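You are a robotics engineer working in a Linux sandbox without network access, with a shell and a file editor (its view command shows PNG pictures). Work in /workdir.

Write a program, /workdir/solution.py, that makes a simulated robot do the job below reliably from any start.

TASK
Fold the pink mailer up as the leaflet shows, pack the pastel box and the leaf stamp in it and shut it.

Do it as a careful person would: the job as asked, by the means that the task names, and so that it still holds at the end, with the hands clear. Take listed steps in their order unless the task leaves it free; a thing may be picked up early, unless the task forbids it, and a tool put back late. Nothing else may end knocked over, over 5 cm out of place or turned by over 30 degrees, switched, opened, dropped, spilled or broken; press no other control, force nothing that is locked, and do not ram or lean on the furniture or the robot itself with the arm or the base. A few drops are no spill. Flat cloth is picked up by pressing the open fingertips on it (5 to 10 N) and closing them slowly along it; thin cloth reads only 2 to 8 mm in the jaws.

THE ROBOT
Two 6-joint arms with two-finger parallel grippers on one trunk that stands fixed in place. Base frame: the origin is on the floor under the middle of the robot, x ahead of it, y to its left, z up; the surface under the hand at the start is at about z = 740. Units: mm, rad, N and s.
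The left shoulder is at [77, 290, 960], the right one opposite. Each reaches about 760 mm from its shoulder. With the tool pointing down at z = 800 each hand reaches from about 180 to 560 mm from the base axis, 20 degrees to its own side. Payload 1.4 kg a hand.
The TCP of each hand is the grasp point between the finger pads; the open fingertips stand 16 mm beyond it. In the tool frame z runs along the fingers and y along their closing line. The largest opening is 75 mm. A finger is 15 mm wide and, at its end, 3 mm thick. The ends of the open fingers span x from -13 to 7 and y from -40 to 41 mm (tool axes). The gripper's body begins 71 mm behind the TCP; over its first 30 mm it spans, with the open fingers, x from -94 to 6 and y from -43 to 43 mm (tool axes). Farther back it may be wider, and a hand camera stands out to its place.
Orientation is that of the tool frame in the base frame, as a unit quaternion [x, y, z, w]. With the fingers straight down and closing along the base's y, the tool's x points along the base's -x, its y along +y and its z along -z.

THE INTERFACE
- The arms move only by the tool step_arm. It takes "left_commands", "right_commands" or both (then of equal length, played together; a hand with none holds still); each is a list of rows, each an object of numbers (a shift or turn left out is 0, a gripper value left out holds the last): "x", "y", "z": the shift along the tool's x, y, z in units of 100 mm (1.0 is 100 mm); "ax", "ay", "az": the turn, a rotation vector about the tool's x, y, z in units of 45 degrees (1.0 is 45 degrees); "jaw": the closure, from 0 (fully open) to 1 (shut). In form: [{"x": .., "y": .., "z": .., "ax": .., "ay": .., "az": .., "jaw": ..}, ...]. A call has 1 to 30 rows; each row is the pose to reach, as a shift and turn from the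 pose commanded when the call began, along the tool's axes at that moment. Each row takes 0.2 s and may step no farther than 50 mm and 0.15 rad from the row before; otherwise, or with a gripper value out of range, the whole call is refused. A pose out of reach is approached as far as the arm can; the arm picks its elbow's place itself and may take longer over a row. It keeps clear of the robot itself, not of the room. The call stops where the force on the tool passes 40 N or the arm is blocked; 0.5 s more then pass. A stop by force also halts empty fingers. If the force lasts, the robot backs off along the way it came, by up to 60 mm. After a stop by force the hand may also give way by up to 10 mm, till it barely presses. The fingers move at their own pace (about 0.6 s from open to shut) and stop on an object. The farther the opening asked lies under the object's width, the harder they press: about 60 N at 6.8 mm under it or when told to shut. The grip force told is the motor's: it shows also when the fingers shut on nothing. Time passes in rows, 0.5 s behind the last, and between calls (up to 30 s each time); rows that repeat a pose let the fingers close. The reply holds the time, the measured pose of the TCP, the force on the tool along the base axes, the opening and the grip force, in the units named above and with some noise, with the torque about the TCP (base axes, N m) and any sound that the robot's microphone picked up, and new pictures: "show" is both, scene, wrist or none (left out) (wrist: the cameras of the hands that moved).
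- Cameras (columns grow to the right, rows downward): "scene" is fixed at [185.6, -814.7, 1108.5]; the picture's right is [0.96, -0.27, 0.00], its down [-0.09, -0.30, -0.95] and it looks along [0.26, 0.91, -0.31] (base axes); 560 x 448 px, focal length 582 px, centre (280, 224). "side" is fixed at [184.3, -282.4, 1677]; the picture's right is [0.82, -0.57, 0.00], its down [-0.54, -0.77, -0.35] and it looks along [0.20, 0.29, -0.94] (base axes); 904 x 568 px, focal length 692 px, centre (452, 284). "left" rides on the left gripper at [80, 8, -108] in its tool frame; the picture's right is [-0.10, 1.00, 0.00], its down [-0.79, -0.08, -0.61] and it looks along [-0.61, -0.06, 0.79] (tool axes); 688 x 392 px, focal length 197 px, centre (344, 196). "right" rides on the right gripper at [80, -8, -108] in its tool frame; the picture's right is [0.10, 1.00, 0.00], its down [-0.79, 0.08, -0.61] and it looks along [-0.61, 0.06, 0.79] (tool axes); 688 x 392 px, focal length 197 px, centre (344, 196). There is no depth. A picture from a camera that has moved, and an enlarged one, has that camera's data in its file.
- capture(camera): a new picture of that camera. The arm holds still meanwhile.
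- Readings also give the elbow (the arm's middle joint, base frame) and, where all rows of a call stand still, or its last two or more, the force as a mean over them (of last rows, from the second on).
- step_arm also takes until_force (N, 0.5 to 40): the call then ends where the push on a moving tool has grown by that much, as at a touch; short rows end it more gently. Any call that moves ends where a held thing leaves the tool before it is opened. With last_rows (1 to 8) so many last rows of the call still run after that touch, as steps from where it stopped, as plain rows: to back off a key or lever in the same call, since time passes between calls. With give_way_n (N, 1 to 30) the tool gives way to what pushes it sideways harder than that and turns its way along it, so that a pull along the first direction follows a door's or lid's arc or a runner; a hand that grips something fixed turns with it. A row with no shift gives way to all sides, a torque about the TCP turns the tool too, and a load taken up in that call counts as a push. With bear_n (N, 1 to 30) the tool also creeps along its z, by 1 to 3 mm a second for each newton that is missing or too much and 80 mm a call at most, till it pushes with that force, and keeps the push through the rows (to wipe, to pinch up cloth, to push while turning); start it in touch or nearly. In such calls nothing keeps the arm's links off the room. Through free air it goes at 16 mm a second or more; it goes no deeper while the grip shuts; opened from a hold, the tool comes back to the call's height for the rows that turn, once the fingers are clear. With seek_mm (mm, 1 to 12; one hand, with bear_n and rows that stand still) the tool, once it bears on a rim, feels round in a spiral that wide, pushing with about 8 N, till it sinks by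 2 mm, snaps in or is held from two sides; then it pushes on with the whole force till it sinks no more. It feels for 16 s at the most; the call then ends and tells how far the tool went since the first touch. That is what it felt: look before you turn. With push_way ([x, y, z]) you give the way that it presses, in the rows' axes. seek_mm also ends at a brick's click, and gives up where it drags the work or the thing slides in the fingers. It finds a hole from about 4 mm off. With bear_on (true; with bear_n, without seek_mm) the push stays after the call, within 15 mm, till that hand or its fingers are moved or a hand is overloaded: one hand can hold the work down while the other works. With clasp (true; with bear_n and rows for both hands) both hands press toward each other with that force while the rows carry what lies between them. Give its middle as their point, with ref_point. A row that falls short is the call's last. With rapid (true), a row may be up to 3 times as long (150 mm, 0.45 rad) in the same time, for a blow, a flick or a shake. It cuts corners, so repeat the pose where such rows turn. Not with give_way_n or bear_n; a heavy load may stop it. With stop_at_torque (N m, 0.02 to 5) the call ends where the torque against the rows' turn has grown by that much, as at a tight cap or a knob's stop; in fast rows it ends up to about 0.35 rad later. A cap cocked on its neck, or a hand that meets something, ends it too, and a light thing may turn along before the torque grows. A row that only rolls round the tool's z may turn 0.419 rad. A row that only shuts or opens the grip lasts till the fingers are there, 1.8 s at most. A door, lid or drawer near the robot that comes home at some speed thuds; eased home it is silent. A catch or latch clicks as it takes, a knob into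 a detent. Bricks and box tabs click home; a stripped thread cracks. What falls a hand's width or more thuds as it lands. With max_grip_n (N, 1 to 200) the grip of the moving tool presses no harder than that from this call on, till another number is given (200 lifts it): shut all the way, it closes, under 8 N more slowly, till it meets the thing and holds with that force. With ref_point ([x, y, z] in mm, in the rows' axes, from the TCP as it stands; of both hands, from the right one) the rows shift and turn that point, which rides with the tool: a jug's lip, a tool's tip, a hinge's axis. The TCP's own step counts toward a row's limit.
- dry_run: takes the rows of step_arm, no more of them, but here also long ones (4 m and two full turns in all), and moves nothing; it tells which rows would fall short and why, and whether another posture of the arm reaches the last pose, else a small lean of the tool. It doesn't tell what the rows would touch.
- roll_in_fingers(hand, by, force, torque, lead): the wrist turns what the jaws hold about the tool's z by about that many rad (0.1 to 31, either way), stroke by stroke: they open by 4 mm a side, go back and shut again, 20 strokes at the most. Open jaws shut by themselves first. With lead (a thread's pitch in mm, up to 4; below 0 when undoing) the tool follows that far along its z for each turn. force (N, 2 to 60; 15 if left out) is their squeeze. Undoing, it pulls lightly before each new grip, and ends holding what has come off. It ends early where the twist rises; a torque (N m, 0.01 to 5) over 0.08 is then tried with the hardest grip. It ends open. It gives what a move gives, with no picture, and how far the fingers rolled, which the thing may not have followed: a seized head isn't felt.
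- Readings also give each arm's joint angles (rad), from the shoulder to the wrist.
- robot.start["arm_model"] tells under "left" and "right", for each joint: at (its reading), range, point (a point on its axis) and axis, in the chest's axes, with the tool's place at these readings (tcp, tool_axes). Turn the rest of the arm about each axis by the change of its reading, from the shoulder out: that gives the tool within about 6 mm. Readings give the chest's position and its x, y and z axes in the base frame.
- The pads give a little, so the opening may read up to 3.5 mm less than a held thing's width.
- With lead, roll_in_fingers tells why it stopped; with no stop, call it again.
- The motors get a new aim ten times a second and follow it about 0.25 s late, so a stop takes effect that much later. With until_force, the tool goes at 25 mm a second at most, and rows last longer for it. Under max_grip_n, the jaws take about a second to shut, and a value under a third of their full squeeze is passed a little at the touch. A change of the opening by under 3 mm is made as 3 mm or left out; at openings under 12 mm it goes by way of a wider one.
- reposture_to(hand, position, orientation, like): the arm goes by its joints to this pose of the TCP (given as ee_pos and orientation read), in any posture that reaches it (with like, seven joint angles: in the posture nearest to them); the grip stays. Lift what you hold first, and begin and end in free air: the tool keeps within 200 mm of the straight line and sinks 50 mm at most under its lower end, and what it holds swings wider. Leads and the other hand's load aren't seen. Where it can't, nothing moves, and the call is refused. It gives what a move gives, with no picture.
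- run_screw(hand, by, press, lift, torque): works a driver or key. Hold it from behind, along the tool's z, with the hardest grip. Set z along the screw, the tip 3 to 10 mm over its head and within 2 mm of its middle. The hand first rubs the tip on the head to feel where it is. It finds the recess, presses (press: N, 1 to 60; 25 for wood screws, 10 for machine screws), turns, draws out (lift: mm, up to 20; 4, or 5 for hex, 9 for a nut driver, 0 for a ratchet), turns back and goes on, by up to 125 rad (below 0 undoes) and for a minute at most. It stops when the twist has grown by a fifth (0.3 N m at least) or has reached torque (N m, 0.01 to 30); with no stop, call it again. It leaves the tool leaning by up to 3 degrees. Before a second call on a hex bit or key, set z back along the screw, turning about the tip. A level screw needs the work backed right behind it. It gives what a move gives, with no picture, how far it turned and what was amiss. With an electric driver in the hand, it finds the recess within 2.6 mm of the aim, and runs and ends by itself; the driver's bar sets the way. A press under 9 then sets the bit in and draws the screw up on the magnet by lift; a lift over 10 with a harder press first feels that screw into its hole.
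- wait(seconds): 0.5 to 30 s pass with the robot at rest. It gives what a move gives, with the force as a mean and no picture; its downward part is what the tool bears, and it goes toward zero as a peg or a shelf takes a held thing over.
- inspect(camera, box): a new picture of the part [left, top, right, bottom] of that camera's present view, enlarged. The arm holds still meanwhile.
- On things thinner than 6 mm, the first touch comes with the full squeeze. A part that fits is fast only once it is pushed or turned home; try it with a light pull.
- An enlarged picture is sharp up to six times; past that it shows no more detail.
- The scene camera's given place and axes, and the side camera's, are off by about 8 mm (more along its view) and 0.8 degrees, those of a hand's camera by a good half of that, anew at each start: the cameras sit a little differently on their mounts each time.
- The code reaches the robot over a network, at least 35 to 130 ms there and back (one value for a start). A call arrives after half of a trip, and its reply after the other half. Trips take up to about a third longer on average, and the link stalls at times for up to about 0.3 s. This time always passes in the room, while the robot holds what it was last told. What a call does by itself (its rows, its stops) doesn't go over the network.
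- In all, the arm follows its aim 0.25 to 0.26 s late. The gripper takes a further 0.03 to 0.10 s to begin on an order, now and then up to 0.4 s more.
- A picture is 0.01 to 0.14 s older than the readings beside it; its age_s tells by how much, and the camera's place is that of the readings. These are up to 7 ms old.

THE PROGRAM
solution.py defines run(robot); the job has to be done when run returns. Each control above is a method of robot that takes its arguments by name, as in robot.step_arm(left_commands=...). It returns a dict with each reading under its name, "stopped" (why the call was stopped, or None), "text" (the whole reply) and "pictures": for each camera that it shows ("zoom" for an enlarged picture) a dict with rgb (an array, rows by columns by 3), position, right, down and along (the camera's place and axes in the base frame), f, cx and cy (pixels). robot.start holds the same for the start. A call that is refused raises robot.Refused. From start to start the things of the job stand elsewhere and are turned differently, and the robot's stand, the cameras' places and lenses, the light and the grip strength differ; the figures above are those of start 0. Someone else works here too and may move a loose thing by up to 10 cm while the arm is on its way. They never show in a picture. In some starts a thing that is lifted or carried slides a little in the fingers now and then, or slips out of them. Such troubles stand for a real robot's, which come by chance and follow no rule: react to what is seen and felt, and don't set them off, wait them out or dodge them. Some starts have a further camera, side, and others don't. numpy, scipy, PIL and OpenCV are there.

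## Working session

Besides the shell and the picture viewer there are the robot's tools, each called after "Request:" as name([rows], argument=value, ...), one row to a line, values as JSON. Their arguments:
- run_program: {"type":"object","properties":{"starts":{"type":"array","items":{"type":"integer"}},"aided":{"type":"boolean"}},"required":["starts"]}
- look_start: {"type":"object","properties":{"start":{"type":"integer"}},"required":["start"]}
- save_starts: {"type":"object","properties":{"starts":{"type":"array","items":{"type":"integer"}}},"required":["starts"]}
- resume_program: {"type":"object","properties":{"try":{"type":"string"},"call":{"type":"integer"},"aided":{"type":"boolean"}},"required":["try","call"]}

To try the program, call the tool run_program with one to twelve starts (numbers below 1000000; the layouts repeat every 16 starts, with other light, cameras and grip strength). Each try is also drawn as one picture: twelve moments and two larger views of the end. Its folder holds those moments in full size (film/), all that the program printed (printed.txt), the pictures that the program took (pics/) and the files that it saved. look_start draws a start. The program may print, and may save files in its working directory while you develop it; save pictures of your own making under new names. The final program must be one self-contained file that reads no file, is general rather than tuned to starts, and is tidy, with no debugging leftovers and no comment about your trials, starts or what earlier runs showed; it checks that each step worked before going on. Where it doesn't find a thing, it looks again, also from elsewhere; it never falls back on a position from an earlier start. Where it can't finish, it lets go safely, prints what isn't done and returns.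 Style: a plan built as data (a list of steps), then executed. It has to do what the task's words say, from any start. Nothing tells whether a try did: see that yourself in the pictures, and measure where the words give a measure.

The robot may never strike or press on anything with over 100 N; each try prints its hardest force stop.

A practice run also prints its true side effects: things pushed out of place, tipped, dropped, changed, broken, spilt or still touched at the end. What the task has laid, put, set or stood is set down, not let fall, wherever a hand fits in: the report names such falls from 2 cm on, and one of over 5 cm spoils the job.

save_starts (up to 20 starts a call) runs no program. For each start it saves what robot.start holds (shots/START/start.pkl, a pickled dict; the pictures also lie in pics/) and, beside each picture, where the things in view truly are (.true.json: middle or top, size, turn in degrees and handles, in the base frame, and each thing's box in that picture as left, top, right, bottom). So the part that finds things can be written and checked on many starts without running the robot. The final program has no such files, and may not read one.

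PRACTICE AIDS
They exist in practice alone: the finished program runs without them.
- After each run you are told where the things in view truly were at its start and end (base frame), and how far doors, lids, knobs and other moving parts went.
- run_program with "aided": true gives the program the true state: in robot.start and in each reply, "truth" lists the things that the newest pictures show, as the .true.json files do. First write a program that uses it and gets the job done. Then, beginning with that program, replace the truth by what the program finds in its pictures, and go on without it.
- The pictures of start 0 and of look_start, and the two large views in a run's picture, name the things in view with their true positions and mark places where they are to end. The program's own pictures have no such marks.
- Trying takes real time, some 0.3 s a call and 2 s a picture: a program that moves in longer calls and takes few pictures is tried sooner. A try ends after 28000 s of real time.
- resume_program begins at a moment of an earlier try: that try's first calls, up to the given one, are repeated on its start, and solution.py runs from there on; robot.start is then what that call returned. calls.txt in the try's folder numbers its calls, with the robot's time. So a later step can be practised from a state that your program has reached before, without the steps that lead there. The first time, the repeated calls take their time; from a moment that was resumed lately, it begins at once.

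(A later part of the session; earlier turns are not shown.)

View /workdir/runs/099_start281/film.png

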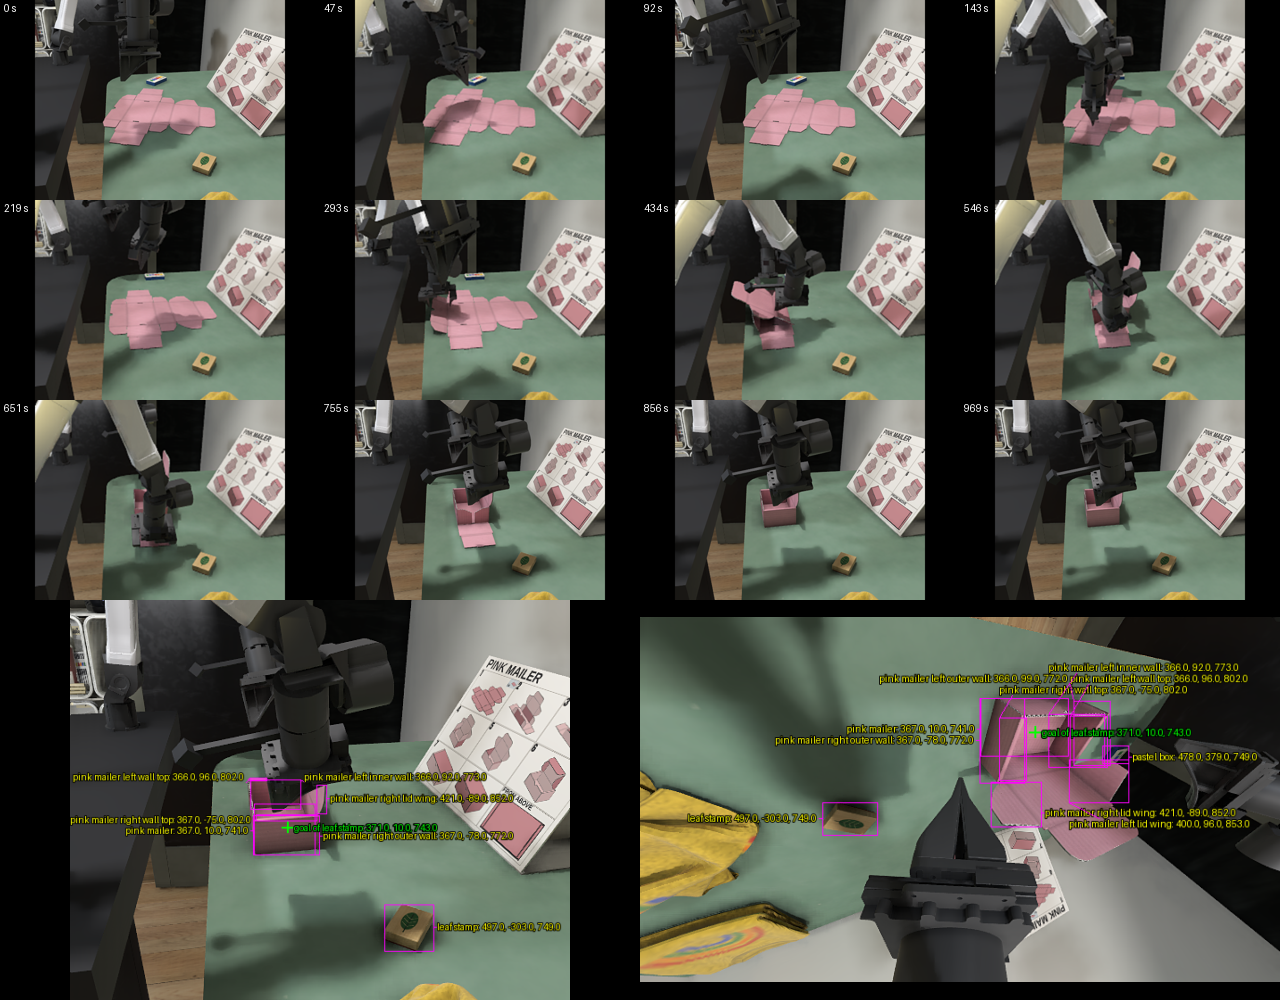

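```bash
cd /workdir && cat dev/j_fold.py dev/k_plan.py
```

```text
# ----------------------------------------------------------------------------------------------
# Holding and moving the mailer
# ----------------------------------------------------------------------------------------------
FRONT, BACK, TUCK = -51.6, 51.6, 212.2      # the creases, along u on the flat blank
INNER, STRIP_END, RIM_HEIGHT = 156.1, 215.7, 66.5
STRIP = ("outer wall", "wall top", "inner wall")
STANDING = 78       # an outer wall stays up this far only with its inner wall's tab caught
TUCKED = 65         # the lid stays down this far only with its tuck flap behind the front wall


def hold_strip(job, name):
    """Press the mailer down by its flat side strip."""
    b, s = job.box, SIDE[name]
    job.go(name, Aim(b.at(-5, s * 160, 80), b.turned(s * 90, 0, -s * 22), 68), Aim(b.at(-5, s * 141, 20)),
           Aim(b.at(-5, s * 141, 6)), Aim(push=-22 * UP), speed=25)


def hold_floor(job, name):
    """Press the mailer down from inside."""
    b, s = job.box, SIDE[name]
    job.go(name, Aim(b.at(-25, s * 190, 120), b.turned(-s * 90, 14, -s * 27), 22), Aim(b.at(-16, s * 48, 100)),
           Aim(b.at(2, s * 33, 20)), Aim(b.at(5, s * 33, 8)), Aim(push=-16 * UP), speed=25)
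    job.check(name, 20, "the hand does not get into the mailer")


def hold_rim(job, name, u=12):
    """Press the mailer down with the back of a finger laid on a finished side wall."""
    b, s = job.box, SIDE[name]
    top = b.at(u, s * 82.5, RIM_HEIGHT + 2)
    job.go(name, Aim(top + b.way(0, s * 60, 30), b.turned(0, 0, -s * 70), 0), Aim(top + 9 * UP), speed=20)
    job.go(name, Aim(top, push=-4 * UP), Aim(), Aim(push=-15 * UP), speed=5)
    job.check(name, 18, "the hand has missed the side wall")


def grip_front(job, name, beside=44, height=42, tilt=42, push=0):
    """Take the front wall by its faces; the outer finger stands it up if it leans outwards."""
    b, s = job.box, SIDE[name]
    R, p = b.turned(-s * 90, 0, -s * tilt), b.at(FRONT, s * beside, height)
    lean = max(61 * math.cos(b.folds["front"] * DEG), 0)
    wide = p - b.way(lean / 2, 0, 0)
    over = wide - R[:, 2] * (80 - height) / -R[2, 2]
    job.go(name, Aim(over + b.way(-10, s * 60, 25), R, 26 + lean), Aim(over), Aim(wide), speed=25)
    job.go(name, Aim(p, gap=26), Aim(gap=CARD, shut=True), Aim(), Aim(), Aim(push=-push * UP),
           speed=8, hold=2, max_grip_n=40)
    if not 1 < job.arms[name].width < 7:
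        raise Trouble("the front wall is not in the fingers")
    return job.arms[name].aim


def stands_right(job, within=(10, 15, 5)):
    return (np.abs(job.box.pose - workplaces(job)[0]) < within).all()


def slide_blank(job):
    """Slide the flat blank to its workplace under a fingertip of each hand."""
    start, goal = job.box.pose, workplaces(job)[0]
    boxes = [Mailer(start + t * (goal - start)) for t in np.linspace(0, 1, 6)]
    tracks = {}
    for name, s in SIDE.items():
        R = attitude(-s * 80, 0, -s * 20)

        def ease(spot):
            points = [b.at(spot[0], s * spot[1], CARD) for b in boxes]
            return min(min(job.arms[name].room(p, R), 0.2, (p[0] - 205) / 200) for p in points) - 2e-4 * abs(spot[0])
        u, v = max([(0, 119), (30, 119), (-30, 119), (0, 185), (82, 108), (-82, 108), (160, 100)], key=ease)
        tracks[name] = [b.at(u, s * v, CARD + tip_depth(R)) for b in boxes]
        job.go(name, Aim(tracks[name][0] + 90 * UP, R, 0), Aim(tracks[name][0] + 8 * UP))
    job.rig.move({n: [Aim(track[0]), Aim(push=-5 * UP)] for n, track in tracks.items()}, speed=5)
    job.rig.move({n: [Aim(p, push=3.6 * unit(p - q) - 5 * UP) for q, p in zip(track, track[1:])]
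                  for n, track in tracks.items()}, speed=8, hold=2)
    job.rig.move({n: [Aim(push=ZERO), Aim(track[-1] + 30 * UP)] for n, track in tracks.items()}, speed=10)
    job.box = boxes[-1]


def drag_mailer(job):
    """Draw the mailer to its workplace by the front wall."""
    b = job.box
    name = "right" if 10 < b.folds["left outer wall"] < STANDING else "left"
    held = grip_front(job, name, height=42 if b.folds[name + " front ear"] > 30 else 25)
    goal = workplaces(job)[0] - (24 * math.cos(b.folds["front"] * DEG), 0, 0)     # the wall will spring back
    boxes = [Mailer(b.pose + t * (goal - b.pose), b.folds) for t in (0.33, 0.67, 1)]
    job.go(name, *[Aim(m.at(*b.local(held.p)), m.axes @ b.axes.T @ held.R) for m in boxes], speed=10, hold=2)
    job.box = boxes[-1]


# ----------------------------------------------------------------------------------------------
# Folding. Card springs back, so each crease is folded well beyond its angle and held there.
# ----------------------------------------------------------------------------------------------
def pushing(box, panel, u, v, under, R, force):
    """Shut fingertips `under` mm off a panel's outer face, pushing it the way it folds."""
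    return Aim(box.at(u, v, -under, panel), R, 0.0, box.way(0, 0, force, panel), 0)


def swung(aim, point, axis, angle, share=1.0):
    """An aim swung round an axis through a point; the tool turns by a share of that angle."""
    return Aim(point + rot(axis * angle * DEG) @ (aim.p - point), rot(axis * share * angle * DEG) @ aim.R)


def raise_front(job):
    """One finger pins the floor behind the crease, the other takes the wall's edge, and the hand
    leans over. Each round leaves the wall higher, till the jaws close on its faces."""
    b = job.box
    name = "right" if b.pose[2] < -15 else "left"
    arm, s, pin = job.arms[name], SIDE[name], b.at(FRONT + 8, 48, CARD)

    def leaning(angle):
        return b.axes @ ry(angle * DEG) @ attitude(-s * 90, 0, -s * 0.8 * max(angle, 0))
    stand_aside(job, OTHER[name])
    job.go(name, Aim(pin + 90 * UP, leaning(0), 75, finger=s), Aim(pin + 6 * UP))
    job.way_back[name] = [Aim(gap=75, finger=s, shut=False), Aim(), Aim(), Aim(pin + b.way(2, 0, 7), leaning(0))]
    for _ in range(5):
        job.rig.settle(name)
        job.go(name, Aim(pin, leaning(-4.5)), Aim(push=-13 * UP), speed=5)
        job.go(name, Aim(gap=69, shut=True), hold=6, max_grip_n=7)
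        job.go(name, Aim(push=-17 * UP), Aim(pin, leaning(20), arm.width), speed=5, max_grip_n=11)
        upright = arm.width < 22
        job.go(name, Aim(pin, leaning(35 if upright else 42), arm.width), speed=5, max_grip_n=40 if upright else 11)
        job.rig.wait(4)
        if arm.width < 12:
            job.go(name, Aim(push=-4 * UP), Aim(pin + 4 * UP, leaning(0), CARD, ZERO), speed=8)
            break
        job.go(name, Aim(gap=min(arm.width + 30, 75), shut=False), Aim(gap=75, push=ZERO), Aim(),
               speed=8, max_grip_n=15)
        job.go(name, Aim(pin + b.way(2, 0, 5), leaning(0)), speed=8, max_grip_n=200)
    job.way_back.clear()


def raise_back(job):
    """Pin the back wall down and swing the floor up by the front wall, which creases the back one."""
    b, axis = job.box, job.box.way(0, 1, 0)
    held = grip_front(job, "left", beside=50, height=8, tilt=35)
    job.go("right", Aim(b.at(85, -70, 70), b.turned(90, -5, 36), 0), Aim(b.at(76, -50, 11), b.turned(90, -17, 36)),
           Aim(b.at(74, -50, 6), push=-16 * UP), speed=25)

    def lifted(*angles):
        return [swung(held, b.at(BACK, 0, CARD / 2), axis, a, 0.12) for a in angles]
    away = [Aim(push=ZERO), Aim(b.at(100, -110, 70), b.turned(70, 0, 45)), Aim(b.at(90, -230, 120), b.turned(0, 8, 55))]
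    job.way_back["right"] = away + [Aim(b.at(10, -180, 120), b.turned(0, 8, 25)), Aim(b.at(0, -175, 6))]    # floor down
    job.go("left", *lifted(15, 30, 45, 60, 75, 90, 105), speed=10)
    job.rig.wait(7)
    job.go("left", *lifted(90, 75, 62), speed=10)
    job.go("right", *away)
    job.go("left", *lifted(45, 30, 15, 0), Aim(push=-8 * UP), speed=10)
    job.way_back.clear()
    job.go("left", *[swung(held, b.at(FRONT, 0, CARD / 2), axis, a) for a in (20, 35, 44)], speed=6, hold=12)
    job.go("left", swung(held, b.at(FRONT, 0, CARD / 2), axis, -20), speed=8)


def set_back(job):
    """Reach under the lid, and push the back wall over as far as its ears let it go."""
    b = job.box
    table = table_of((45, 70, 85, 100, 112, 122, 145), (155, 155, 150, 115, 70, 46, 44), (22, 12, 7, 6, 6, 5, 3),
                     (8, 0, -5, -5, 0, 0, 0), (66, 62, 58, 52, 46, 42, 30), (0.5, 1, 1.2, 1.6, 2.5, 4, 4))

    def at(angle, share=1.0, out=0):
        along, under, ahead, tilt, force = table(angle)
        return pushing(b.folded({"back": angle}), "back", BACK + along - out / 4, -45 - out, under,
                       b.turned(0, ahead + out / 10, tilt), force * share)

    def low(angle, force, out=0):
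        return pushing(b.folded({"back": angle}), "back", BACK + 46, -45 - out, 6, b.turned(0, -5, 45), force)
    first = min(b.folds["back"], 45)
    hold_strip(job, "left")
    job.go("right", at(first, 0, 125), at(first, 0), speed=20)
    job.go("right", *[at(angle) for angle in (58, 70, 85, 100, 112, 122, 132)], speed=10)
    job.go("right", Aim(at(145).p, at(145).R, push=b.way(-4, 0, -13)), speed=4)
    job.rig.wait(9)
    job.go("right", at(135), at(122, 0.6), low(100, 1), low(85, 0), low(68, 0), low(68, 0, 130), speed=14)


def set_front(job):
    """Push the front wall over as far as its ears let it go."""
    b = job.box
    table = table_of((40, 90, 120, 145), (6, 3, 3, 3), (12, 10, 16, 20), (0, 3, 4, 4))

    def at(angle, share=1.0):
        under, ahead, force = table(angle)
        return pushing(b.folded({"front": angle}), "front", FRONT - 44, -50, under,
                       b.turned(90, ahead, 18), force * share)
    first = at(min(b.folds["front"] - 15, 40), 0)
    hold_strip(job, "left")
    job.go("right", Aim(first.p + b.way(-10, -30, 80), first.R), first, speed=25)
    job.go("right", *[at(angle) for angle in (60, 75, 90, 110, 130)], speed=8)
    job.go("right", Aim(at(145).p, at(145).R, push=b.way(6, 0, -17)), speed=4)
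    job.rig.wait(9)
    job.go("right", at(135), at(120, 0.6), at(100, 0.2), at(85, 0), at(65, 0), speed=14)


def fold_ears(job, name):
    """Sweep the two ears of one side round, nearly flat against their walls."""
    b, s = job.box, SIDE[name]
    angles = (-20, -10, 15, 55, 90, 125, 155)
    tables = {
        "back": table_of(angles, (10, 10, 10, 15, 45, 65, 78), (1, -7, -6, 12, 20, 20, 25),
                         (42, 42, 42, 46, 40, 32, 24)),
        "front": table_of(angles, (60, 60, 60, 60, 60, 70, 78), (28, 27, 26, 18, 10, 0, -8),
                          (15, 17, 20, 30, 33, 28, 22))}
    hold_strip(job, OTHER[name])
    for wall, u in (("back", BACK + 13), ("front", FRONT - 13)):
        ear = f"{name} {wall} ear"

        def at(angle, force=1.3):
            roll, ahead, tilt = tables[wall](angle)
            return pushing(b.folded({ear: angle}), ear, u, s * 123, 5, b.turned(s * roll, ahead, -s * tilt), force)
        if b.folds[ear] < 75:
            first, last = at(min(b.folds[ear], 0) - 20, 0), at(75, 0)
            wide = first.p + b.way(math.copysign(11, u), s * 4, 2)
            job.go(name, Aim(wide + b.way(-15, s * 65, 50), first.R, 0), Aim(wide + b.way(0, s * 35, 5)), Aim(wide))
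            job.go(name, *[at(angle) for angle in (-10, 15, 35, 55, 75, 90, 110, 125, 140, 155)], speed=8, hold=12)
            job.go(name, at(125, 0), at(100, 0), last, Aim(last.p + b.way(0, s * 70, 60)), speed=14)


def square_walls(job):
    """Push the front and back walls upright again, so that the ears lie low enough to be covered."""
    b = job.box

    def front(angle, force):
        return pushing(b.folded({"front": angle}), "front", FRONT - 45, 65, 4, b.turned(70, 8, -25), force)

    def back(angle, force, out=0):
        return pushing(b.folded({"back": angle}), "back", BACK + 50, 55 + out, 6, b.turned(0, -5, -45), force)
    hold_strip(job, "right")
    job.go("left", Aim(back(60, 0, 120).p + 40 * UP, back(60, 0).R), back(60, 0, 70), back(60, 0), speed=20)
    job.go("left", back(78, 1), back(94, 4), speed=6, hold=10)
    job.go("left", back(80, 0), back(62, 0), back(62, 0, 80), Aim(b.at(0, 190, 100)), speed=20)
    first = front(50, 0)
    job.go("left", Aim(first.p + b.way(0, 90, 50), first.R), Aim(first.p + b.way(0, 40, 0)), first, speed=20)
    job.go("left", front(75, 1), front(94, 4), speed=6, hold=10)
    job.go("left", front(80, 0), first, Aim(first.p + b.way(0, 110, 50)), speed=20)


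def lift_strip(job, name):
    """Raise a flat side strip by the friction of one pad on its edge, so that it stays off the table."""
    b, s, outer, wall = job.box, SIDE[name], name + " outer wall", name + " inner wall"
    R = b.turned(0, 6, -s * 12)

    def edge(angle, out=0, force=4):
        m = b.folded({outer: angle, name + " wall top": 0, wall: 0})
        return Aim(m.at(-24, s * (STRIP_END + out), 1, wall), push=m.way(0, -s * force, min(angle / 5, 1), wall))
    p = edge(0, 10).p
    job.go(name, Aim(p + 80 * UP, R, 60, finger=s))
    for down, inwards in ((3, 6), (2, 8), (5, 9), (3, 10)):
        job.go(name, Aim(p + 10 * UP))
        job.go(name, Aim(p - UP, push=-(down + 1) * UP), speed=5)
        job.go(name, Aim(edge(0).p - UP, push=edge(0, 0, inwards).push - down * UP), speed=3, hold=2)
        job.go(name, *[edge(angle) for angle in (5, 15, 28, 42)], speed=5, hold=12)
        job.go(name, edge(25, 0, 1), edge(15, 20, 0), speed=10)
        if job.glance(name, between(outer, 0, 24, 2))[outer] > 7:
            return
    raise Trouble("the side strip stays on the table")


def rolling(box, name, outer, rolled, u, along, under, R, force):
    """Fingertips on a side strip whose inner wall is rolled by that angle from its outer wall."""
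    top = np.interp(rolled, (0, 30, 60, 90, 120, 160, 180), (0, 15, 42, 65, 78, 79, 75))
    m = box.folded({name + " outer wall": outer, name + " wall top": top, name + " inner wall": rolled - top})
    return pushing(m, name + " inner wall", u, SIDE[name] * (INNER + along), under, R, force)


def bend_strip(job, name, soft):
    """Reach under a raised side strip, stand its outer wall up and bend its inner wall level. Creases
    that are soft from earlier folding are pushed close by, or the outer wall would stay down."""
    b, s = job.box, SIDE[name]

    def at(outer, rolled, along, tilt, force=1.0, under=2.5):
        return rolling(b, name, outer, rolled, -18 if soft else -16, along, under, b.turned(0, 20, -s * tilt), force)
    first = at(0, 0, 85, 52, 0, -8)
    job.go(name, Aim(first.p + 20 * UP, first.R, 0, ZERO, 0), first, at(0, 0, 48, 52, 0, -8), speed=10)
    if soft:
        job.go(name, at(25, 10, 45, 52), at(45, 10, 25, 52), at(65, 5, 0, 50), at(90, 0, -16, 48, 4), speed=8)
        job.go(name, at(90, 12, 2, 46, 4), at(90, 40, 7, 46, 5), at(90, 66, 10, 46, 6),
               replace(at(90, 88, 12, 46), push=b.way(0, -s * 2, -7)), speed=4, hold=3)
    else:
        job.go(name, at(25, 10, 45, 52), at(50, 15, 42, 50), at(75, 15, 36, 45), at(89, 25, 30, 45, 1.5),
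               at(89, 58, 25, 42, 2.5), at(90, 88, 22, 40, 4), speed=8)
    job.check(name, 15, "the side strip has not bent over")
< truncated lines 277-297 >
...ob, name):
    """Whether a side strip lies straight enough to be folded from the start, or stands already."""
    outer, top, inner = (job.box.folds[f"{name} {part}"] for part in STRIP)
    return outer >= STANDING or outer + top + inner < 80


def roll_wall(job, name, soft):
    """The far hand takes the inner wall over and rolls it down, against the near hand outside."""
    b, s, far = job.box, SIDE[name], OTHER[name]

    def at(angle, along=48, force=2.4, u=-6):
        return rolling(b, name, 90, angle, u, along, 2.5, b.turned(s * 8, 32, s * 30), force)
    first, held = at(88, 50, 0, -10), at(105, 49, 2, -10)
    if soft:
        first, held = at(70, 28, 0, -2), replace(at(100, 24, u=-2), push=b.way(0, -s * 1.3, -4))
    job.go(far, Aim(push=ZERO), Aim(job.arms[far].aim.p + b.way(-15, -s * 9, 55)),
           Aim(b.at(-22, -s * 40, 100), first.R, 0), Aim(first.p + 15 * UP))
    job.go(far, first, held, speed=5)
    job.check(far, 36, "the inner wall is not under the fingers")
    job.go(name, Aim(push=ZERO, finger=0), Aim(b.at(-14, s * (80 if soft else 64), 76)),
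           Aim(b.at(-14, s * 100, 78), b.turned(0, 20, -s * 48), 0), Aim(b.at(-10, s * 100, 50)),
           Aim(b.at(-8, s * 92, 45), push=b.way(0, -s * (2.5 if soft else 1.5), 0)), speed=11 if soft else 8)
    job.check(name, 11, "the side wall has sprung back")
    job.way_back[far] = [Aim(gap=8, finger=0), Aim(b.at(-22, s * 12, 50)), Aim(b.at(-25, -s * 40, 100))]
    job.go(far, at(122), at(140), *[replace(at(angle, 46), gap=22, finger=s) for angle in (145, 156)], speed=6)
    job.check(far, 14, "the inner wall has not come down")


def seat_wall(job, name):
    """The far hand stands one finger on the floor and opens, which pushes the inner wall home against
    the near hand. That one then presses the wall's top till the tab clicks into its slot."""
    b, s, far = job.box, SIDE[name], OTHER[name]
    top, foot, clicks = b.at(-32, s * 77, RIM_HEIGHT), b.at(1, s * 43, 5.5), job.rig.clicks

    def spread(gap):
        job.go(far, *[Aim(foot, gap=g) for g in np.arange(gap, job.arms[far].aim.gap, -3.5)[::-1] for _ in range(2)],
               speed=3, hold=1, max_grip_n=36)

    def squeeze(force, down):
        job.rig.move({far: Aim(push=b.way(0, s * force, -down)), name: Aim(push=b.way(0, -s * force, 0))}, speed=4)
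    job.go(far, Aim(foot + 3 * UP, finger=-s), Aim(foot, push=b.way(0, s, -6)), Aim(push=-16 * UP), speed=4, hold=1)
    job.go(name, Aim(b.at(-6, s * 92, 28)), speed=6)
    squeeze(11, 16)
    spread(50)
    squeeze(0, 19)
    job.go(name, Aim(b.at(-12, s * 101, 50)), Aim(b.at(-24, s * 100, 75)),
           Aim(top + 7 * UP, b.turned(0, 11, -s * 58)), speed=10)
    for gap, beside in ((55, 0), (60, 3), (None, -2)):
        job.go(name, Aim(top + b.way(0, s * beside, 0), push=-4 * UP), Aim(push=-25 * UP), speed=3, hold=2)
        job.go(far, Aim(gap=job.arms[far].width - 7), speed=3, hold=5, max_grip_n=3)
        if job.rig.clicks > clicks or not gap:
            break
        job.go(name, Aim(push=ZERO), Aim(top + 8 * UP), speed=10)
        spread(gap)
    job.go(far, Aim(foot, gap=12), Aim(push=ZERO), *job.way_back.pop(far), speed=15, max_grip_n=200)


def fold_side(job, name):
    clicks, folds = job.rig.clicks, [job.box.folds[f"{name} {part}"] for part in STRIP]
    soft, job.flattened = job.flattened == name, None
    try:
        if folds[0] < STANDING:
            hold_floor(job, OTHER[name])
            if sum(folds) < 15:
                lift_strip(job, name)
            bend_strip(job, name, soft)
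        roll_wall(job, name, soft)
        seat_wall(job, name)
    finally:
        if job.rig.clicks > clicks:
            job.latched.add(name)


def fold_wing(job, name):
    """Sweep a wing round, nearly flat against the lid, which gives way a little meanwhile."""
    b, s, wing = job.box, SIDE[name], name + " wing"
    table = table_of((-25, 15, 55, 90, 125, 170), (0, 6, 8, 4, -1, -4), (117, 117, 118, 117, 116, 115),
                     (8, 6, 4, 4, 4, 4), (28, 28, 28, 30, 40, 58), (18, 20, 22, 25, 34, 42), (66, 63, 60, 56, 48, 36))

    def at(angle, force=2.3):
        give, v, under, roll, ahead, tilt = table(angle)
        m = b.folded({wing: angle, "lid": b.folds["lid"] + give * min(force, 1)})
        return pushing(m, wing, 152, s * v, under, b.turned(s * roll, ahead, -s * tilt), force)
    grip_front(job, OTHER[name], push=8)
    first, last = at(-25, 0), at(75, 0)
    job.go(name, Aim(first.p + b.way(0, s * 70, 30), first.R, 0), first)
    job.go(name, *[at(angle) for angle in (-5, 15, 35, 55, 75, 90, 110, 125, 140, 155, 168)], speed=8, hold=14)
    job.go(name, at(140, 0), at(120, 0), at(100, 0), last, Aim(last.p + b.way(0, s * 70, 30)), speed=14)


def fold_tuck(job):
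    """Take the tuck flap by its faces and curl it over, swinging the lid back to make room. The
    spring that is left in its crease will hold the lid shut."""
    b, slant = job.box, 40 * DEG

    def at(lid, tuck, along=24):
        m = b.folded({"lid": lid, "tuck": tuck})
        z, y = m.way(-math.cos(slant), math.sin(slant), 0, "tuck"), m.way(0, 0, 1, "tuck")
        return Aim(m.at(TUCK + along, -10, CARD / 2, "tuck"), np.c_[np.cross(y, z), y, z])
    grip_front(job, "left", push=8)
    now = b.folds["lid"], b.folds["tuck"]
    job.go("right", Aim(b.at(20, -170, 240), at(*now).R, 44), at(*now, 75), at(*now))
    job.go("right", Aim(gap=CARD, shut=True), hold=4, max_grip_n=40)
    if not 1 < job.arms["right"].width < 7:
        raise Trouble("the tuck flap is not in the fingers")
    curl = [(-13, 17), (-25, 35), (-35, 52), (-45, 70), (-53, 87), (-60, 105), (-63, 120), (-65, 132)]
    job.way_back["right"] = [Aim(gap=36, shut=False), at(-15, 71), at(-15, 71, 85),
                             Aim(b.at(-40, -160, 200), b.turned(-20, 15, 30))]
    job.go("right", *[at(lid, tuck) for lid, tuck in curl if tuck > now[1]], speed=10)
    job.rig.wait(4)
    job.go("right", at(-58, 112), at(-45, 90), at(-30, 76), at(-15, 71), speed=12)
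    job.go("right", *job.way_back.pop("right"), speed=25, max_grip_n=200)


def shut_lid(job):
    """One finger brings the lid down; the other bends the tuck flap in behind the front wall."""
    b, v = job.box, 35

    def axes(angle):
        return b.axes @ ry(-angle * DEG) @ attitude(90, 0, 12)

    def spring(lid):
        return np.clip((lid - b.folds["lid"]) / 10, -0.7, 2.3)

    def behind(lid, angle, back, force=None, gap=75, v=v):
        m, under = b.folded({"lid": lid}), 0.5 + max(0, back * math.sin((angle - lid) * DEG))
        force = min(spring(lid), 1.6) if force is None else force
        return Aim(m.at(TUCK - back, v, -under, "lid"), axes(angle), gap, m.way(0, 0, force, "lid"), -1)

    def pinch(lid, tuck, back, down):
        m = b.folded({"lid": lid, "tuck": tuck})
        p = m.at(TUCK - back, v, -0.5, "lid")
        span = (p - m.at(TUCK + down, v, -0.5, "tuck")) @ b.axes
        push = m.way(0, 0, spring(lid), "lid") + m.way(0, 0, np.clip((tuck - b.folds["tuck"]) / 3, 0, 4), "tuck")
        return Aim(p, axes(math.degrees(math.atan2(span[2], span[0]))), np.linalg.norm(span), push, -1)
    hold_rim(job, "left")
    lid = b.folds["lid"]
    first = behind(lid - 5, 16, 22, 0, v=-v) if lid < TUCKED else behind(lid - 8, 15, 24, 0, 55)
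    job.go("right", Aim(first.p + b.way(0, -110, 62), first.R, first.gap, finger=-1), Aim(first.p + 62 * UP), speed=25)
    job.way_back["right"] = [Aim(gap=75, push=ZERO), Aim(b.at(-26, v, 205), axes(8)), Aim(b.at(-40, -150, 205))]
    job.go("right", first, speed=12)
    if lid < TUCKED:
        job.go("right", *[behind(lid, angle, 22, v=across) for lid, angle, across in
                          np.linspace((lid, 16, -v), (15, 8, v), 4)[1:]], speed=8)
        job.go("right", behind(30, 4, 20), behind(53, -4, 16), behind(53, -4, 16, gap=58),
               pinch(47, b.folds["tuck"] - 4, 20, 34), speed=6, hold=2)
        job.go("right", pinch(47, 95, 22, 31), pinch(47, 110, 23, 30), pinch(47, 122, 24, 30), speed=4, hold=1)
        job.go("right", pinch(58, 118, 24, 30), pinch(66, 112, 24, 29), pinch(72, 107, 24, 28), speed=4, hold=1)
        job.go("right", Aim(job.arms["right"].aim.p - 0.7 * job.rig.miss("right")), speed=3, hold=2)    # it trails
    job.go("right", behind(73, 25, 24, 3, 50), behind(82, 15, 24, 4, 55), behind(90, 8, 24, 6, 55), speed=4, hold=3)
    job.rig.wait(15)
    job.way_back.clear()
    job.go("right", Aim(push=ZERO), Aim(b.at(-26, v, 110)), Aim(b.at(-40, -150, 130)), speed=20)


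def lit_edge(picture, box, lid):
    """How much brighter it is above than below the lid's side edge, if the lid is at this angle."""
    m = box.folded({"back": 90, "lid": lid})
    edge = np.array([m.at(u, SIDE[picture.camera] * 78, 0, "lid") for u in range(145, 208, 3)])
    light = np.log(sample(picture.light, picture.project(edge + np.arange(-9, 7, 0.5)[:, None, None] * UP)) + 8)
    return np.percentile(light[6:] - light[:-6], 20, axis=1).max()


def is_shut(job):
    """Look from low at both sides: a lid that is ajar shows a slanting edge with shade under it."""
    b = job.box
    if b.folds["lid"] < TUCKED:
        return False
    job.rig.move({n: Aim(b.at(-25, s * 150, 70), b.turned(0, 0, -s * 62)) for n, s in SIDE.items()})
    pictures = [job.picture(name) for name in SIDE]
    job.park()
    level, slanting = (max(lit_edge(p, b, lid) for p in pictures for lid in lids) for lids in ([90], range(72, 85, 2)))
    return slanting < 0.35 * level


# ----------------------------------------------------------------------------------------------
# The plan
# ----------------------------------------------------------------------------------------------
@dataclass
class Step:
    what: str
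    do: object              # does it, given the job
    done: object            # tells whether it is done, given the job
    expected: dict = None   # the folds that it should leave
    choices: tuple = ()     # the folds that it may leave instead
    needs: tuple = ()       # steps that are done before each try, unless they hold already
    tries: int = 3


def folded(least, *hinges):
    return lambda job: all(job.box.folds[hinge] >= least for hinge in hinges)


ROOM = Step("make room", make_room, has_room)
SLIDE = Step("square the flat mailer up", slide_blank, partial(stands_right, within=(7, 20, 6)), needs=(ROOM,), tries=4)
DRAG = Step("draw the mailer to its workplace", drag_mailer,
            lambda job: stands_right(job) or job.box.folds["lid"] >= TUCKED, choices=(between("front", 40, 90),))
SQUARE = Step("square the front and back walls", square_walls,
              lambda job: bool(job.latched) or folded(80, "front", "back")(job), {"front": 88, "back": 88},
              (between("front", 70, 90), between("back", 70, 90)), (DRAG,), tries=2)


def ears_step(name):
    ears = [f"{name} {wall} ear" for wall in ("front", "back")]
    return Step(f"fold the {name} ears in", partial(fold_ears, name=name), folded(75, *ears), dict.fromkeys(ears, 87),
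                (*[between(ear, -20, 100, 8) for ear in ears], between("front", 70, 90), between("back", 70, 90)),
                (DRAG,))


def side_step(name):
    hinges = [f"{name} {part}" for part in STRIP]
    states = [dict(zip(hinges, angles)) for angles in (
        (0, 0, 0), (7, 0, 0), (14, 1, 1), (25, 5, 5), (18, 18, 4), (18, 18, 18), (30, 25, 15), (45, 5, 5), (45, 20, 10),
        (45, 40, 10), (45, 40, 35), (45, 50, 60), (55, 55, 57), (90, 77, 94), (90, 78, 102), (90, 91, 89))]
    choices = (states, between("front", 70, 90), between("back", 70, 90))
    flatten = Step(f"flatten the {name} side strip", partial(flatten_strip, name=name), partial(is_open, name=name),
                   states[5], choices, (DRAG, ROOM), tries=2)
    return Step(f"roll the {name} side wall over its ears", partial(fold_side, name=name),
                lambda job: name in job.latched and job.box.folds[hinges[0]] >= STANDING, states[-1],
                choices, (flatten, DRAG, ROOM, SQUARE), tries=5)


def wing_step(name):
    return Step(f"fold the {name} wing", partial(fold_wing, name=name), folded(85, name + " wing"),
                {name + " wing": 95}, (between(name + " wing", -15, 105, 15), between("lid", -20, 20)), (DRAG,))


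PLAN = [
    Step("calibrate on the flat mailer", calibrate, calibrated),
    Step("calibrate at the workplace", calibrate, calibrated, needs=(ROOM, SLIDE)),
    Step("raise the front wall", raise_front, folded(55, "front"), {"front": 65}, (between("front", 0, 90),),
         (replace(SLIDE, done=partial(stands_right, within=(20, 30, 12))),), tries=6),
    Step("raise the back wall", raise_back, folded(33, "back"), {"back": 43},
         (between("back", 0, 60), between("front", 10, 90)), (ROOM, DRAG)),
    Step("set the back wall upright", set_back, folded(78, "back"), {"back": 88},
         (between("back", 30, 100), between("lid", -10, 30), *[between(f"{name} back ear", -30, 0) for name in SIDE]),
         (DRAG,)),
    Step("set the front wall upright", set_front, folded(78, "front"), {"front": 86},
         (between("front", 30, 100), between("back", 70, 100),
          *[between(f"{name} front ear", -20, 0) for name in SIDE]), (DRAG,)),
    ears_step("right"),
    ears_step("left"),
    SQUARE,
    side_step("left"),
    side_step("right"),
    wing_step("left"),
    wing_step("right"),
    Step("fold the tuck flap", fold_tuck, folded(56, "tuck"), {"tuck": 70, "lid": -24},
         (between("lid", -40, 10), between("tuck", 0, 90, 15)), (DRAG,)),
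    *[Step(f"pack the {what}", partial(pack, what=what), partial(packed, what=what), needs=(ROOM, DRAG), tries=5)
      for what in SIZES],
    Step("shut the lid", shut_lid, is_shut, {"lid": 91, "tuck": 88},
         (between("lid", -30, 90), between("tuck", 60, 105, 15)), (DRAG,)),
]


def attempt(job, step, action):
    """The result of an action, or None if it was cut short."""
    try:
        return action(job)
    except Trouble as trouble:
        print(f"{step.what}: {trouble}")
        job.recover()


def carry_out(job, step):
    """Do a step, look at the result, and try again while it isn't done. Tells whether it is."""
    for _ in range(step.tries):
        for need in step.needs:
            if calibrated(job) and not need.done(job):
                carry_out(job, need)
        attempt(job, step, step.do)
        if calibrated(job):
            attempt(job, step, Job.park)
            job.look(step.expected, step.choices)
        if attempt(job, step, step.done):
            return True
    return False


def run(robot):
    job = Job(robot)
    for k, step in enumerate(PLAN):
        try:
            if not carry_out(job, step):
                raise Trouble(f"it was not possible to {step.what}")
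        except Exception as trouble:
            print(f"Stopped: {trouble}. Not done: " + "; ".join(later.what for later in PLAN[k:]) + ".")
            job.recover()
            return
    print("The mailer is folded, packed and shut.")
```

```bash
cd /workdir && cat dev/h_job.py dev/z_dev.py
```

```text
# ----------------------------------------------------------------------------------------------
# The job's state, and looking
# ----------------------------------------------------------------------------------------------
class Job:
    """The robot, and what it has seen and heard of its work so far."""

    def __init__(self, robot):
        self.rig = Rig(robot)
        self.arms = self.rig.arms
        self.casts = {name: colour_cast(data["rgb"]) for name, data in robot.start["pictures"].items()}
        self.scene = None       # the scene camera's true place and axes
        self.box = None
        self.table = None       # map of the free table top
        self.things = {}
        self.faces = {}         # by thing: the print on its top
        self.set_down = set()   # the things that a hand has set down, and not lost on the way
        self.latched = set()    # the side walls whose tabs have clicked
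        self.flattened = None   # the side strip that was just unfolded for a new try
        self.way_back = {}      # by hand: how to put down what it carries, or to get out of the mailer

    def go(self, name, *aims, **options):
        return self.rig.move({name: list(aims)}, **options)

    def picture(self, camera):
        """A new picture, with the camera's calibrated pose."""
        picture = Picture(self.rig.call("capture", camera=camera)["pictures"][camera], self.casts[camera], camera)
        if camera in self.arms:
            arm, (place, axes) = self.arms[camera], LENS[camera]
            arm.q = inverse(arm.side, picture.p - picture.R @ axes.T @ place, picture.R @ axes.T)
            picture.joints = arm.q, arm.way.copy()
            picture.p, picture.R = arm.lens_at(*picture.joints, arm.errors)
        elif self.scene:
            picture.p, picture.R = self.scene
        return picture

    def check(self, name, within, otherwise):
        """Make sure that a hand has got to its aim."""
        if np.linalg.norm(self.rig.miss(name)) > within:
            raise Trouble(otherwise)

    def glance(self, name, states):
        """Which of some folds the mailer has, as a hand sees it from where it is."""
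        picture = self.picture(name)
        return min(states, key=lambda folds: mismatch([picture], self.box.folded(folds)))

    def let_go(self, name):
        """End a hand's push and its squeeze."""
        arm = self.arms[name]
        if arm.aim.shut or arm.width > (arm.aim.gap + 4 if arm.aim.gap else CARD / 2):
            self.go(name, Aim(push=ZERO, finger=0), Aim(gap=min(arm.width + 22, 75), shut=False),
                    hold=2, speed=10, max_grip_n=200)
        elif arm.aim.push.any():
            self.go(name, Aim(push=ZERO, finger=0), Aim(arm.aim.middle() - 8 * unit(arm.aim.push)), speed=10)

    def in_turn(self, names):
        """The order in which hands move off: a working one, one that holds, one that stands aside."""
        return sorted(names, key=lambda n: (self.arms[n].aim.p[2] > TABLE + 230, np.linalg.norm(self.arms[n].aim.push)))

    def park(self, *names, shift=ZERO):
        """Draw the hands out along their fingers and bring them to where they see the mailer."""
        x, y = np.clip(self.box.pose[:2], (340, -60), (460, 60)) if self.box else (380, 0)
        for name in self.in_turn(names or SIDE):
            s, arm = SIDE[name], self.arms[name]
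            place, R = vec(x - 25, y + s * 200, TABLE + 130) + shift * (1, s, 1), attitude(0, 8, -s * 25)
            if np.linalg.norm(arm.aim.p - place) < 20 and np.allclose(arm.aim.R, R, atol=0.05):
                continue
            self.let_go(name)
            p, back = arm.aim.middle(), -arm.aim.R[:, 2]
            clear = p + back * np.clip((TABLE + 100 - p[2]) / max(back[2], 0.3), 0, 140)
            self.go(name, Aim(clear, finger=0), Aim(place + (clear - place) * (0, 0, 0.5)), Aim(place, R, 0.0),
                    max_grip_n=200)

    def recover(self):
        """After a step was cut short: put down what the hands carry, and draw them clear."""
        for name in self.in_turn(SIDE):
            arm = self.arms[name]
            for upright in (0, 0, 0.6, 1):
                self.rig.anchor(name)
                path = self.way_back.pop(name, [])
                if arm.aim.shut and arm.width < 30 and not any(aim.gap for aim in path):    # it has lost its load
                    path = [Aim(aim.p + 25 * UP) for aim in path if aim.p[2] > TABLE + 70]
                with suppress(Trouble):
                    if upright:     # it cannot be drawn back as it leans
                        self.let_go(name)
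                        path = [Aim(arm.aim.p + 25 * UP, rot(upright * np.cross(UP, arm.aim.R[:, 2])) @ arm.aim.R)]
                    if path:
                        self.go(name, *path, speed=15)
                    self.park(name)
                    break
            self.rig.anchor(name)

    def look(self, expected=None, choices=()):
        """Find how the mailer stands and is folded now, if need be from other places."""
        choices = [[*options, {name: self.box.folds[name] for name in options[0]}] for options in choices]
        for reach, shift in ((25, ZERO), (120, ZERO), (120, vec(-30, 40, 70)), (160, vec(20, -30, 130))):
            self.park(shift=shift)
            pictures = [self.picture(camera) for camera in (*SIDE, *["scene"] * bool(self.scene))]
            box = fit_mailer(pictures, self.box.folded(expected or {}), choices, reach)
            if box:
                self.box = box
                return
        raise Trouble("the mailer is not to be made out")


# ----------------------------------------------------------------------------------------------
# Calibration
# ----------------------------------------------------------------------------------------------
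# Looks at the flat blank for the left hand (mirrored for the right one):
# fingertips ahead of, beside and above the blank's middle; roll, tilt ahead, tilt inwards.
SURVEY = [(60, 90, 150, 0, 0, 0), (20, 30, 110, -45, 20, 10), (-10, -10, 130, -90, 5, 25),
          (-20, 60, 70, -100, -10, 5), (30, 20, 120, -125, 15, 10), (90, 30, 80, -20, 25, 30),
          (100, 90, 140, 35, 15, 10), (60, 130, 70, 10, -10, 20), (0, 70, 190, -60, 0, 30)]


def stand_aside(job, *names):
    job.rig.move({n: Aim(vec(300, SIDE[n] * 330, 980), attitude(-SIDE[n] * 30, 15), 0.0, ZERO, 0, False)
                  for n in names}, speed=40)


def survey(job, name, pose):
    """A hand's pictures of the blank from many sides. Learns the joints' friction on the way."""
    arm, s, pictures, lags = job.arms[name], SIDE[name], [], []
    for ahead, beside, above, roll, forth, inwards in SURVEY:
        R = attitude(s * roll, forth, -s * inwards)
        p = vec(max(pose[0] + ahead, 300), s * max(s * pose[1] + beside, -90), TABLE + above)
        while arm.room(p, R) < 0.08:
            p += 0.1 * (vec(330, s * 170, p[2]) - p)
            R = R @ rot(0.05 * rotvec(R.T @ attitude(-s * 40, 10, -s * 10)))
        job.go(name, Aim(p, R), speed=40)
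        pictures.append(job.picture(name))
        lags.append((arm.way.copy(), arm.lag()))
    arm.learn_friction(*map(np.array, zip(*lags)))
    stand_aside(job, name)
    return pictures


def touch_blank(job, name, box):
    """Where the hand's camera sees its fingertips, and a picture taken as they rest on the card."""
    arm, s = job.arms[name], SIDE[name]
    R = attitude(-s * 45, 8, -s * 8)
    spot = max((box.at(u, s * v, 0) for u in (-25, 0, 25, 80) for v in (0, 40, 110)),
               key=lambda p: min(arm.room(p, R), 0.3, (p[0] - 220) / 200) - 0.001 * np.linalg.norm(p - box.origin))
    job.go(name, Aim(spot + 90 * UP, R), Aim(spot + 25 * UP))
    data = job.rig.call("inspect", camera=name, box=[290, 150, 400, 215])["pictures"]["zoom"]
    ray = fingertip_ray(Picture(data, job.casts[name], name), name)
    job.go(name, Aim(spot - 9 * UP), speed=6)
    picture = job.picture(name)
    job.go(name, Aim(spot + 90 * UP))
    stand_aside(job, name)
    return ray, picture


def calibrate(job):
    """Learn where the hands and the cameras truly are, from the known outline of the flat blank."""
    job.scene = job.box = job.table = None
    for name in SIDE:
        job.rig.anchor(name)
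    stand_aside(job, *SIDE)
    pose, share = find_blank([job.picture(camera) for camera in (*SIDE, "scene")])
    if share < 0.2:
        raise Trouble("no flat mailer is in sight")

    def views_of(pictures):
        seen = [(p, camera_on_blank(p, pose)) for p in pictures]
        return [(p.camera, *p.joints, *view) for p, view in seen if view]

    pictures = [p for name in SIDE for p in survey(job, name, pose)]
    views = views_of(pictures)
    if min(sum(view[0] == name for view in views) for name in SIDE) < 5:
        raise Trouble("too few clear views of the flat mailer")
    pose = fit_arms(job.arms, pose, views, {}, [])[0]
    touched = {name: touch_blank(job, name, Mailer(pose)) for name in SIDE}
    pose, misfit = fit_arms(job.arms, pose, views + views_of([p for _, p in touched.values()]),
                            {name: ray for name, (ray, _) in touched.items() if ray is not None},
                            [(name, *p.joints) for name, (_, p) in touched.items()])
    scene = camera_on_blank(job.picture("scene"), pose)
    job.box = Mailer(pose)
    job.look()
    if np.percentile(misfit, 85) > 2.5 or np.abs(job.box.pose - pose).max() > 4:
        raise Trouble("the views of the flat mailer disagree")
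    origin, axes = placed(pose)
    job.scene = scene and (origin + axes @ scene[0], axes @ scene[1])
    for p in pictures:
        p.p, p.R = job.arms[p.camera].lens_at(*p.joints, job.arms[p.camera].errors)
    job.things = {name: find_thing(name, pictures[::2]) for name in SIZES}
    job.table = free_table(pictures, [(OUTLINE, pose)] + [(t.outline, t.pose) for t in job.things.values() if t])


def calibrated(job):
    return job.table is not None




# ======== development harness ========
import pickle, time, os, sys, traceback, base64, zlib, io
from PIL import Image
np.set_printoptions(precision=1, suppress=True, linewidth=220)
LOG = open("log.txt", "w")
class D: n=0; truth={}; seen={}; job=None; k=0; off=None; last=None; things={}; pics=[]
T0=time.time()
def log(*w): print(f'[{D.n}]'+(f'{time.time()-T0:.0f}s' if w[0]=='STEP' else ''), *[round(x, 2) if isinstance(x, float) else x for x in w], file=LOG, flush=True)
def ints(x): return ','.join(f'{v:.0f}' for v in x).replace('-0','0')
def short(n): return {'front':'F','back':'B','lid':'L','tuck':'T'}.get(n) or n[0]+{'front ear':'fe','back ear':'be','outer wall':'o','wall top':'t','inner wall':'i','wing':'w'}[n.split(' ',1)[1]]
def absorb(r):
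    for t in r.get('truth') or []:
        n=t['name']
        if 'now' in t and n.startswith('pink mailer '): D.truth[n[12:].replace('lid wing','wing').replace(' flap','').replace('front wall','front').replace('back wall','back')]=t['now']
        elif n=='pink mailer': D.truth['M']=vec(*t['centre'][:2],(t['yaw']+180)%180-90,t['tilt'])
        elif n in SIZES: D.truth[n]=vec(*t['centre'],t['yaw']%180,t.get('tilt',0))
def changes():
    out=[]
    for k,v in D.truth.items():
        if isinstance(v,np.ndarray):
            if np.abs(v-D.seen.get(k,0)).max()>1.5: out.insert(0,k[0].upper()+ints(v)); D.seen[k]=v
        elif abs(v-D.seen.get(k,0))>1.5: out.append(f'{short(k)}={v:.0f}'); D.seen[k]=v
    return ' '.join(out)
def felt(self):
    give = np.array([strain(self.side, self.q, self.aim.point(), e) for e in np.eye(3)]).T
    return self.aim.push + np.linalg.lstsq(give / FRICTION[:, None], (self.lag() + self.trim) / FRICTION, rcond=None)[0]
Arm.felt=felt
_call=Rig.call
def call(self, control, **a):
    D.n+=1
    try: r=_call(self,control,**a)
    except Trouble as e: log('REFUSED',e); raise
    absorb(r)
    odd=[l for l in r.get('text','').split('\n') if not l.startswith(('t:','left_','right_','chest','truth')) and 'joints allow' not in l]
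    odd=[l for l in odd if not l.startswith('stops so far')]
    if odd and control in ('step_arm','reposture_to','wait'): log('TEXT',' / '.join(odd)[:400])
    return r
Rig.call=call
_move=Rig.move
def move(self,paths,*a,**k):
    f=sys._getframe(1)
    if f.f_code.co_name=='go': f=f.f_back
    try: return _move(self,paths,*a,**k)
    finally:
        b=D.job.box or Mailer((0,0,0)); w=[]
        for n in (SIDE if f.f_code.co_name in BOTH else paths):
            a=self.arms[n]; p,R=a.tip(); w+=['|',n[0].upper(),ints(b.local(p+R[:,1]*a.aim.finger*a.width/2)),'m',ints(self.miss(n)@b.axes),'f',ints(a.felt()@b.axes)]+([f'w{a.width:.1f}'] if a.width>0.5 else [])+([f'F{np.linalg.norm(a.force):.0f}'] if np.linalg.norm(a.force)>17 else [])
        c=changes()
        if c or f.f_code.co_name not in ('park','survey','stand_aside'): log(' ',f.f_code.co_name,f.f_lineno-f.f_code.co_firstlineno,c,*w)
        for cam in SNAP.get(f.f_code.co_name,()): snap(D.job,f.f_code.co_name+str(f.f_lineno-f.f_code.co_firstlineno)+cam[0],cam)
SNAP={}; BOTH=set(); FIRST=0
Rig.move=move
def plain(p):
    b=io.BytesIO(); Image.fromarray(p.rgb).save(b,'PNG')
    return dict(png=b.getvalue(),position=p.p,right=p.R[:,0],down=p.R[:,1],along=p.R[:,2],f=p.f,cx=p.c[0]+.5,cy=p.c[1]+.5,camera=p.camera,cast=D.job.casts[p.camera])
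_fit=fit_mailer
def fit_mailer(pictures,box,choices,reach):
    t=time.time(); r=_fit(pictures,box,choices,reach); T=D.truth
    pickle.dump(dict(pics=[plain(p) for p in pictures],box=(box.pose,box.folds),choices=choices,reach=reach,truth=dict(T),got=r and (r.pose,r.folds)),open(f'look_{D.n:03d}.pkl','wb'))
    if r is None: log('LOOK failed',reach); return r
    if 'M' in T: log('LOOK',ints(r.pose),'err',np.round(r.pose-T['M'][:3],1),*[f'{short(k)}={T[k]:.0f}{v-T[k]:+.0f}' for k,v in r.folds.items() if k in T and (abs(v-T[k])>3 or any(k in c[0] for c in choices))],f'{time.time()-t:.0f}s')
    else: log('LOOK',ints(r.pose),*[f'{short(k)}={v:.0f}' for k,v in r.folds.items() if any(k in c[0] for c in choices)])
    return r
_glance=Job.glance
def glance(self,name,states):
    pic=self.picture; got=[]
    self.picture=lambda c:got.append(pic(c)) or got[-1]
    try: r=_glance(self,name,states)
    finally: del self.picture
    pickle.dump(dict(pics=[plain(p) for p in got],box=(self.box.pose,self.box.folds),choices=[states],reach=0,truth=dict(D.truth)),open(f'glance_{D.n:03d}.pkl','wb'))
    log('GLANCE',*[f'{short(k)}={v:.0f} true {D.truth.get(k,0):.0f}' for k,v in r.items()]); return r
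Job.glance=glance
_find=find_thing
_print=find_by_print
def find_by_print(picture,near,face):
    r=_print(picture,near,face); T=D.truth.get(near.name)
    pickle.dump(dict(pics=[plain(picture)],name=near.name,z=near.z,near=near.pose,face=face,truth=T,got=r and r.pose),open(f'print_{D.n:03d}{near.name[0]}.pkl','wb'))
    log('FIND in',near.name,r and ints(r.pose),*(['err',np.round(r.pose[:2]-T[:2],1),round((r.pose[2]-T[3]+90)%180-90,1)] if r and T is not None else []))
    return r
def find_thing(name,pictures,near=None,reach=0.0):
    z=TABLE; r=_find(name,pictures,near,reach); T=D.truth.get(name)
    pickle.dump(dict(pics=[plain(p) for p in pictures],name=name,z=z,near=near,reach=reach,truth=T,got=r and r.pose),open(f'find_{D.n:03d}{name[0]}.pkl','wb'))
    log('FIND',name,r and ints(r.pose),*(['err',np.round(r.pose[:2]-T[:2],1),round((r.pose[2]-T[3]+90)%180-90,1)] if r and T is not None else []))
    return r
_arms=fit_arms
def fit_arms(arms,pose,views,rays,touches):
    r=_arms(arms,pose,views,rays,touches); log('CAL',r[0],'rays',len(rays),'views',len(views),'misfit',np.percentile(r[1],[50,85,100])); return r
def save(job,tag):
    d=dict(job.__dict__); d['rig']={k:v for k,v in job.rig.__dict__.items() if k not in ('robot','reply','arms')}
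    d['arms']={n:dict(a.__dict__,aim=astuple(a.aim)) for n,a in job.arms.items()}
    d['box']=job.box and (job.box.pose,job.box.folds); d['things']={n:t and (t.pose,t.z) for n,t in job.things.items()}
    pickle.dump((d,D.n,D.k,D.truth),open(f'st_{D.n:03d}_{tag}.pkl','wb'))
def load(robot,blob):
    d,D.n,D.k,D.truth=pickle.loads(zlib.decompress(base64.b64decode(blob)))
    job=Job.__new__(Job); job.__dict__.update(d); job.rig=Rig.__new__(Rig); job.rig.__dict__.update(d['rig']); job.rig.robot=robot
    job.arms=job.rig.arms={n:Arm(n) for n in SIDE}
    for n,a in d['arms'].items(): job.arms[n].__dict__.update(a,aim=Aim(*a['aim']))
    job.box=d['box'] and Mailer(*d['box']); job.things={n:t and Thing(n,*t) for n,t in d['things'].items()}
    return job
_out=carry_out
def carry_out(job,step): return _out(job,wrapped(step))
def wrapped(step):
    def do(job):
        save(job,f'k{D.k}'); log('STEP',D.k,step.what)
        try: step.do(job)
        except Trouble as e: log('TROUBLE',e); raise
    return Step(**(step.__dict__|{'do':do}))
def snap(job,tag,camera='scene',half=170,at=(0,0,50)):
    if camera=='scene' and job.scene:
        P=job.picture('scene'); c=job.box.at(*at); x,y=P.project(c); q=half*P.f/np.linalg.norm(c-P.p); H,W=P.light.shape
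        im=job.rig.call('inspect',camera='scene',box=[int(max(0,x-q)),int(max(0,y-q*H/W)),int(min(W,x+q)),int(min(H,y+q*H/W))])['pictures']['zoom']['rgb']
    elif camera in SIDE: im=job.rig.call('inspect',camera=camera,box=[204,70,484,280])['pictures']['zoom']['rgb']
    else: im=job.picture(camera).rgb
    Image.fromarray(im).save(f's{D.n:03d}_{tag}.jpg',quality=92)
def run(robot):
    job=D.job=load(robot,RESUME) if RESUME else Job(robot)
    absorb(robot.start); changes(); t0=time.time(); D.k=FIRST or D.k
    if not hasattr(job,'flattened'): job.flattened=None
    if not hasattr(job,'set_down'): job.set_down=set()
    if not hasattr(job,'latched'): job.latched={n[:-4] for n in job.reached if n.endswith(' tab')}
    try:
        for D.k in range(D.k,min(STOP+1,len(PLAN))):
            if not carry_out(job,PLAN[D.k]): raise Trouble('not done')
        D.k+=1; save(job,f'k{D.k}'); log('END ok',f'{time.time()-t0:.0f}s')
    except Trouble as e:
        log('END FAILED',D.k,e)
        with suppress(Trouble): job.recover(); job.park()
    except Exception: log('END CRASH',traceback.format_exc()[-900:])
    log('FINAL',*[f'{short(k)}={v:.0f}' if not isinstance(v,np.ndarray) else k[0].upper()+ints(v) for k,v in D.truth.items()])
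```

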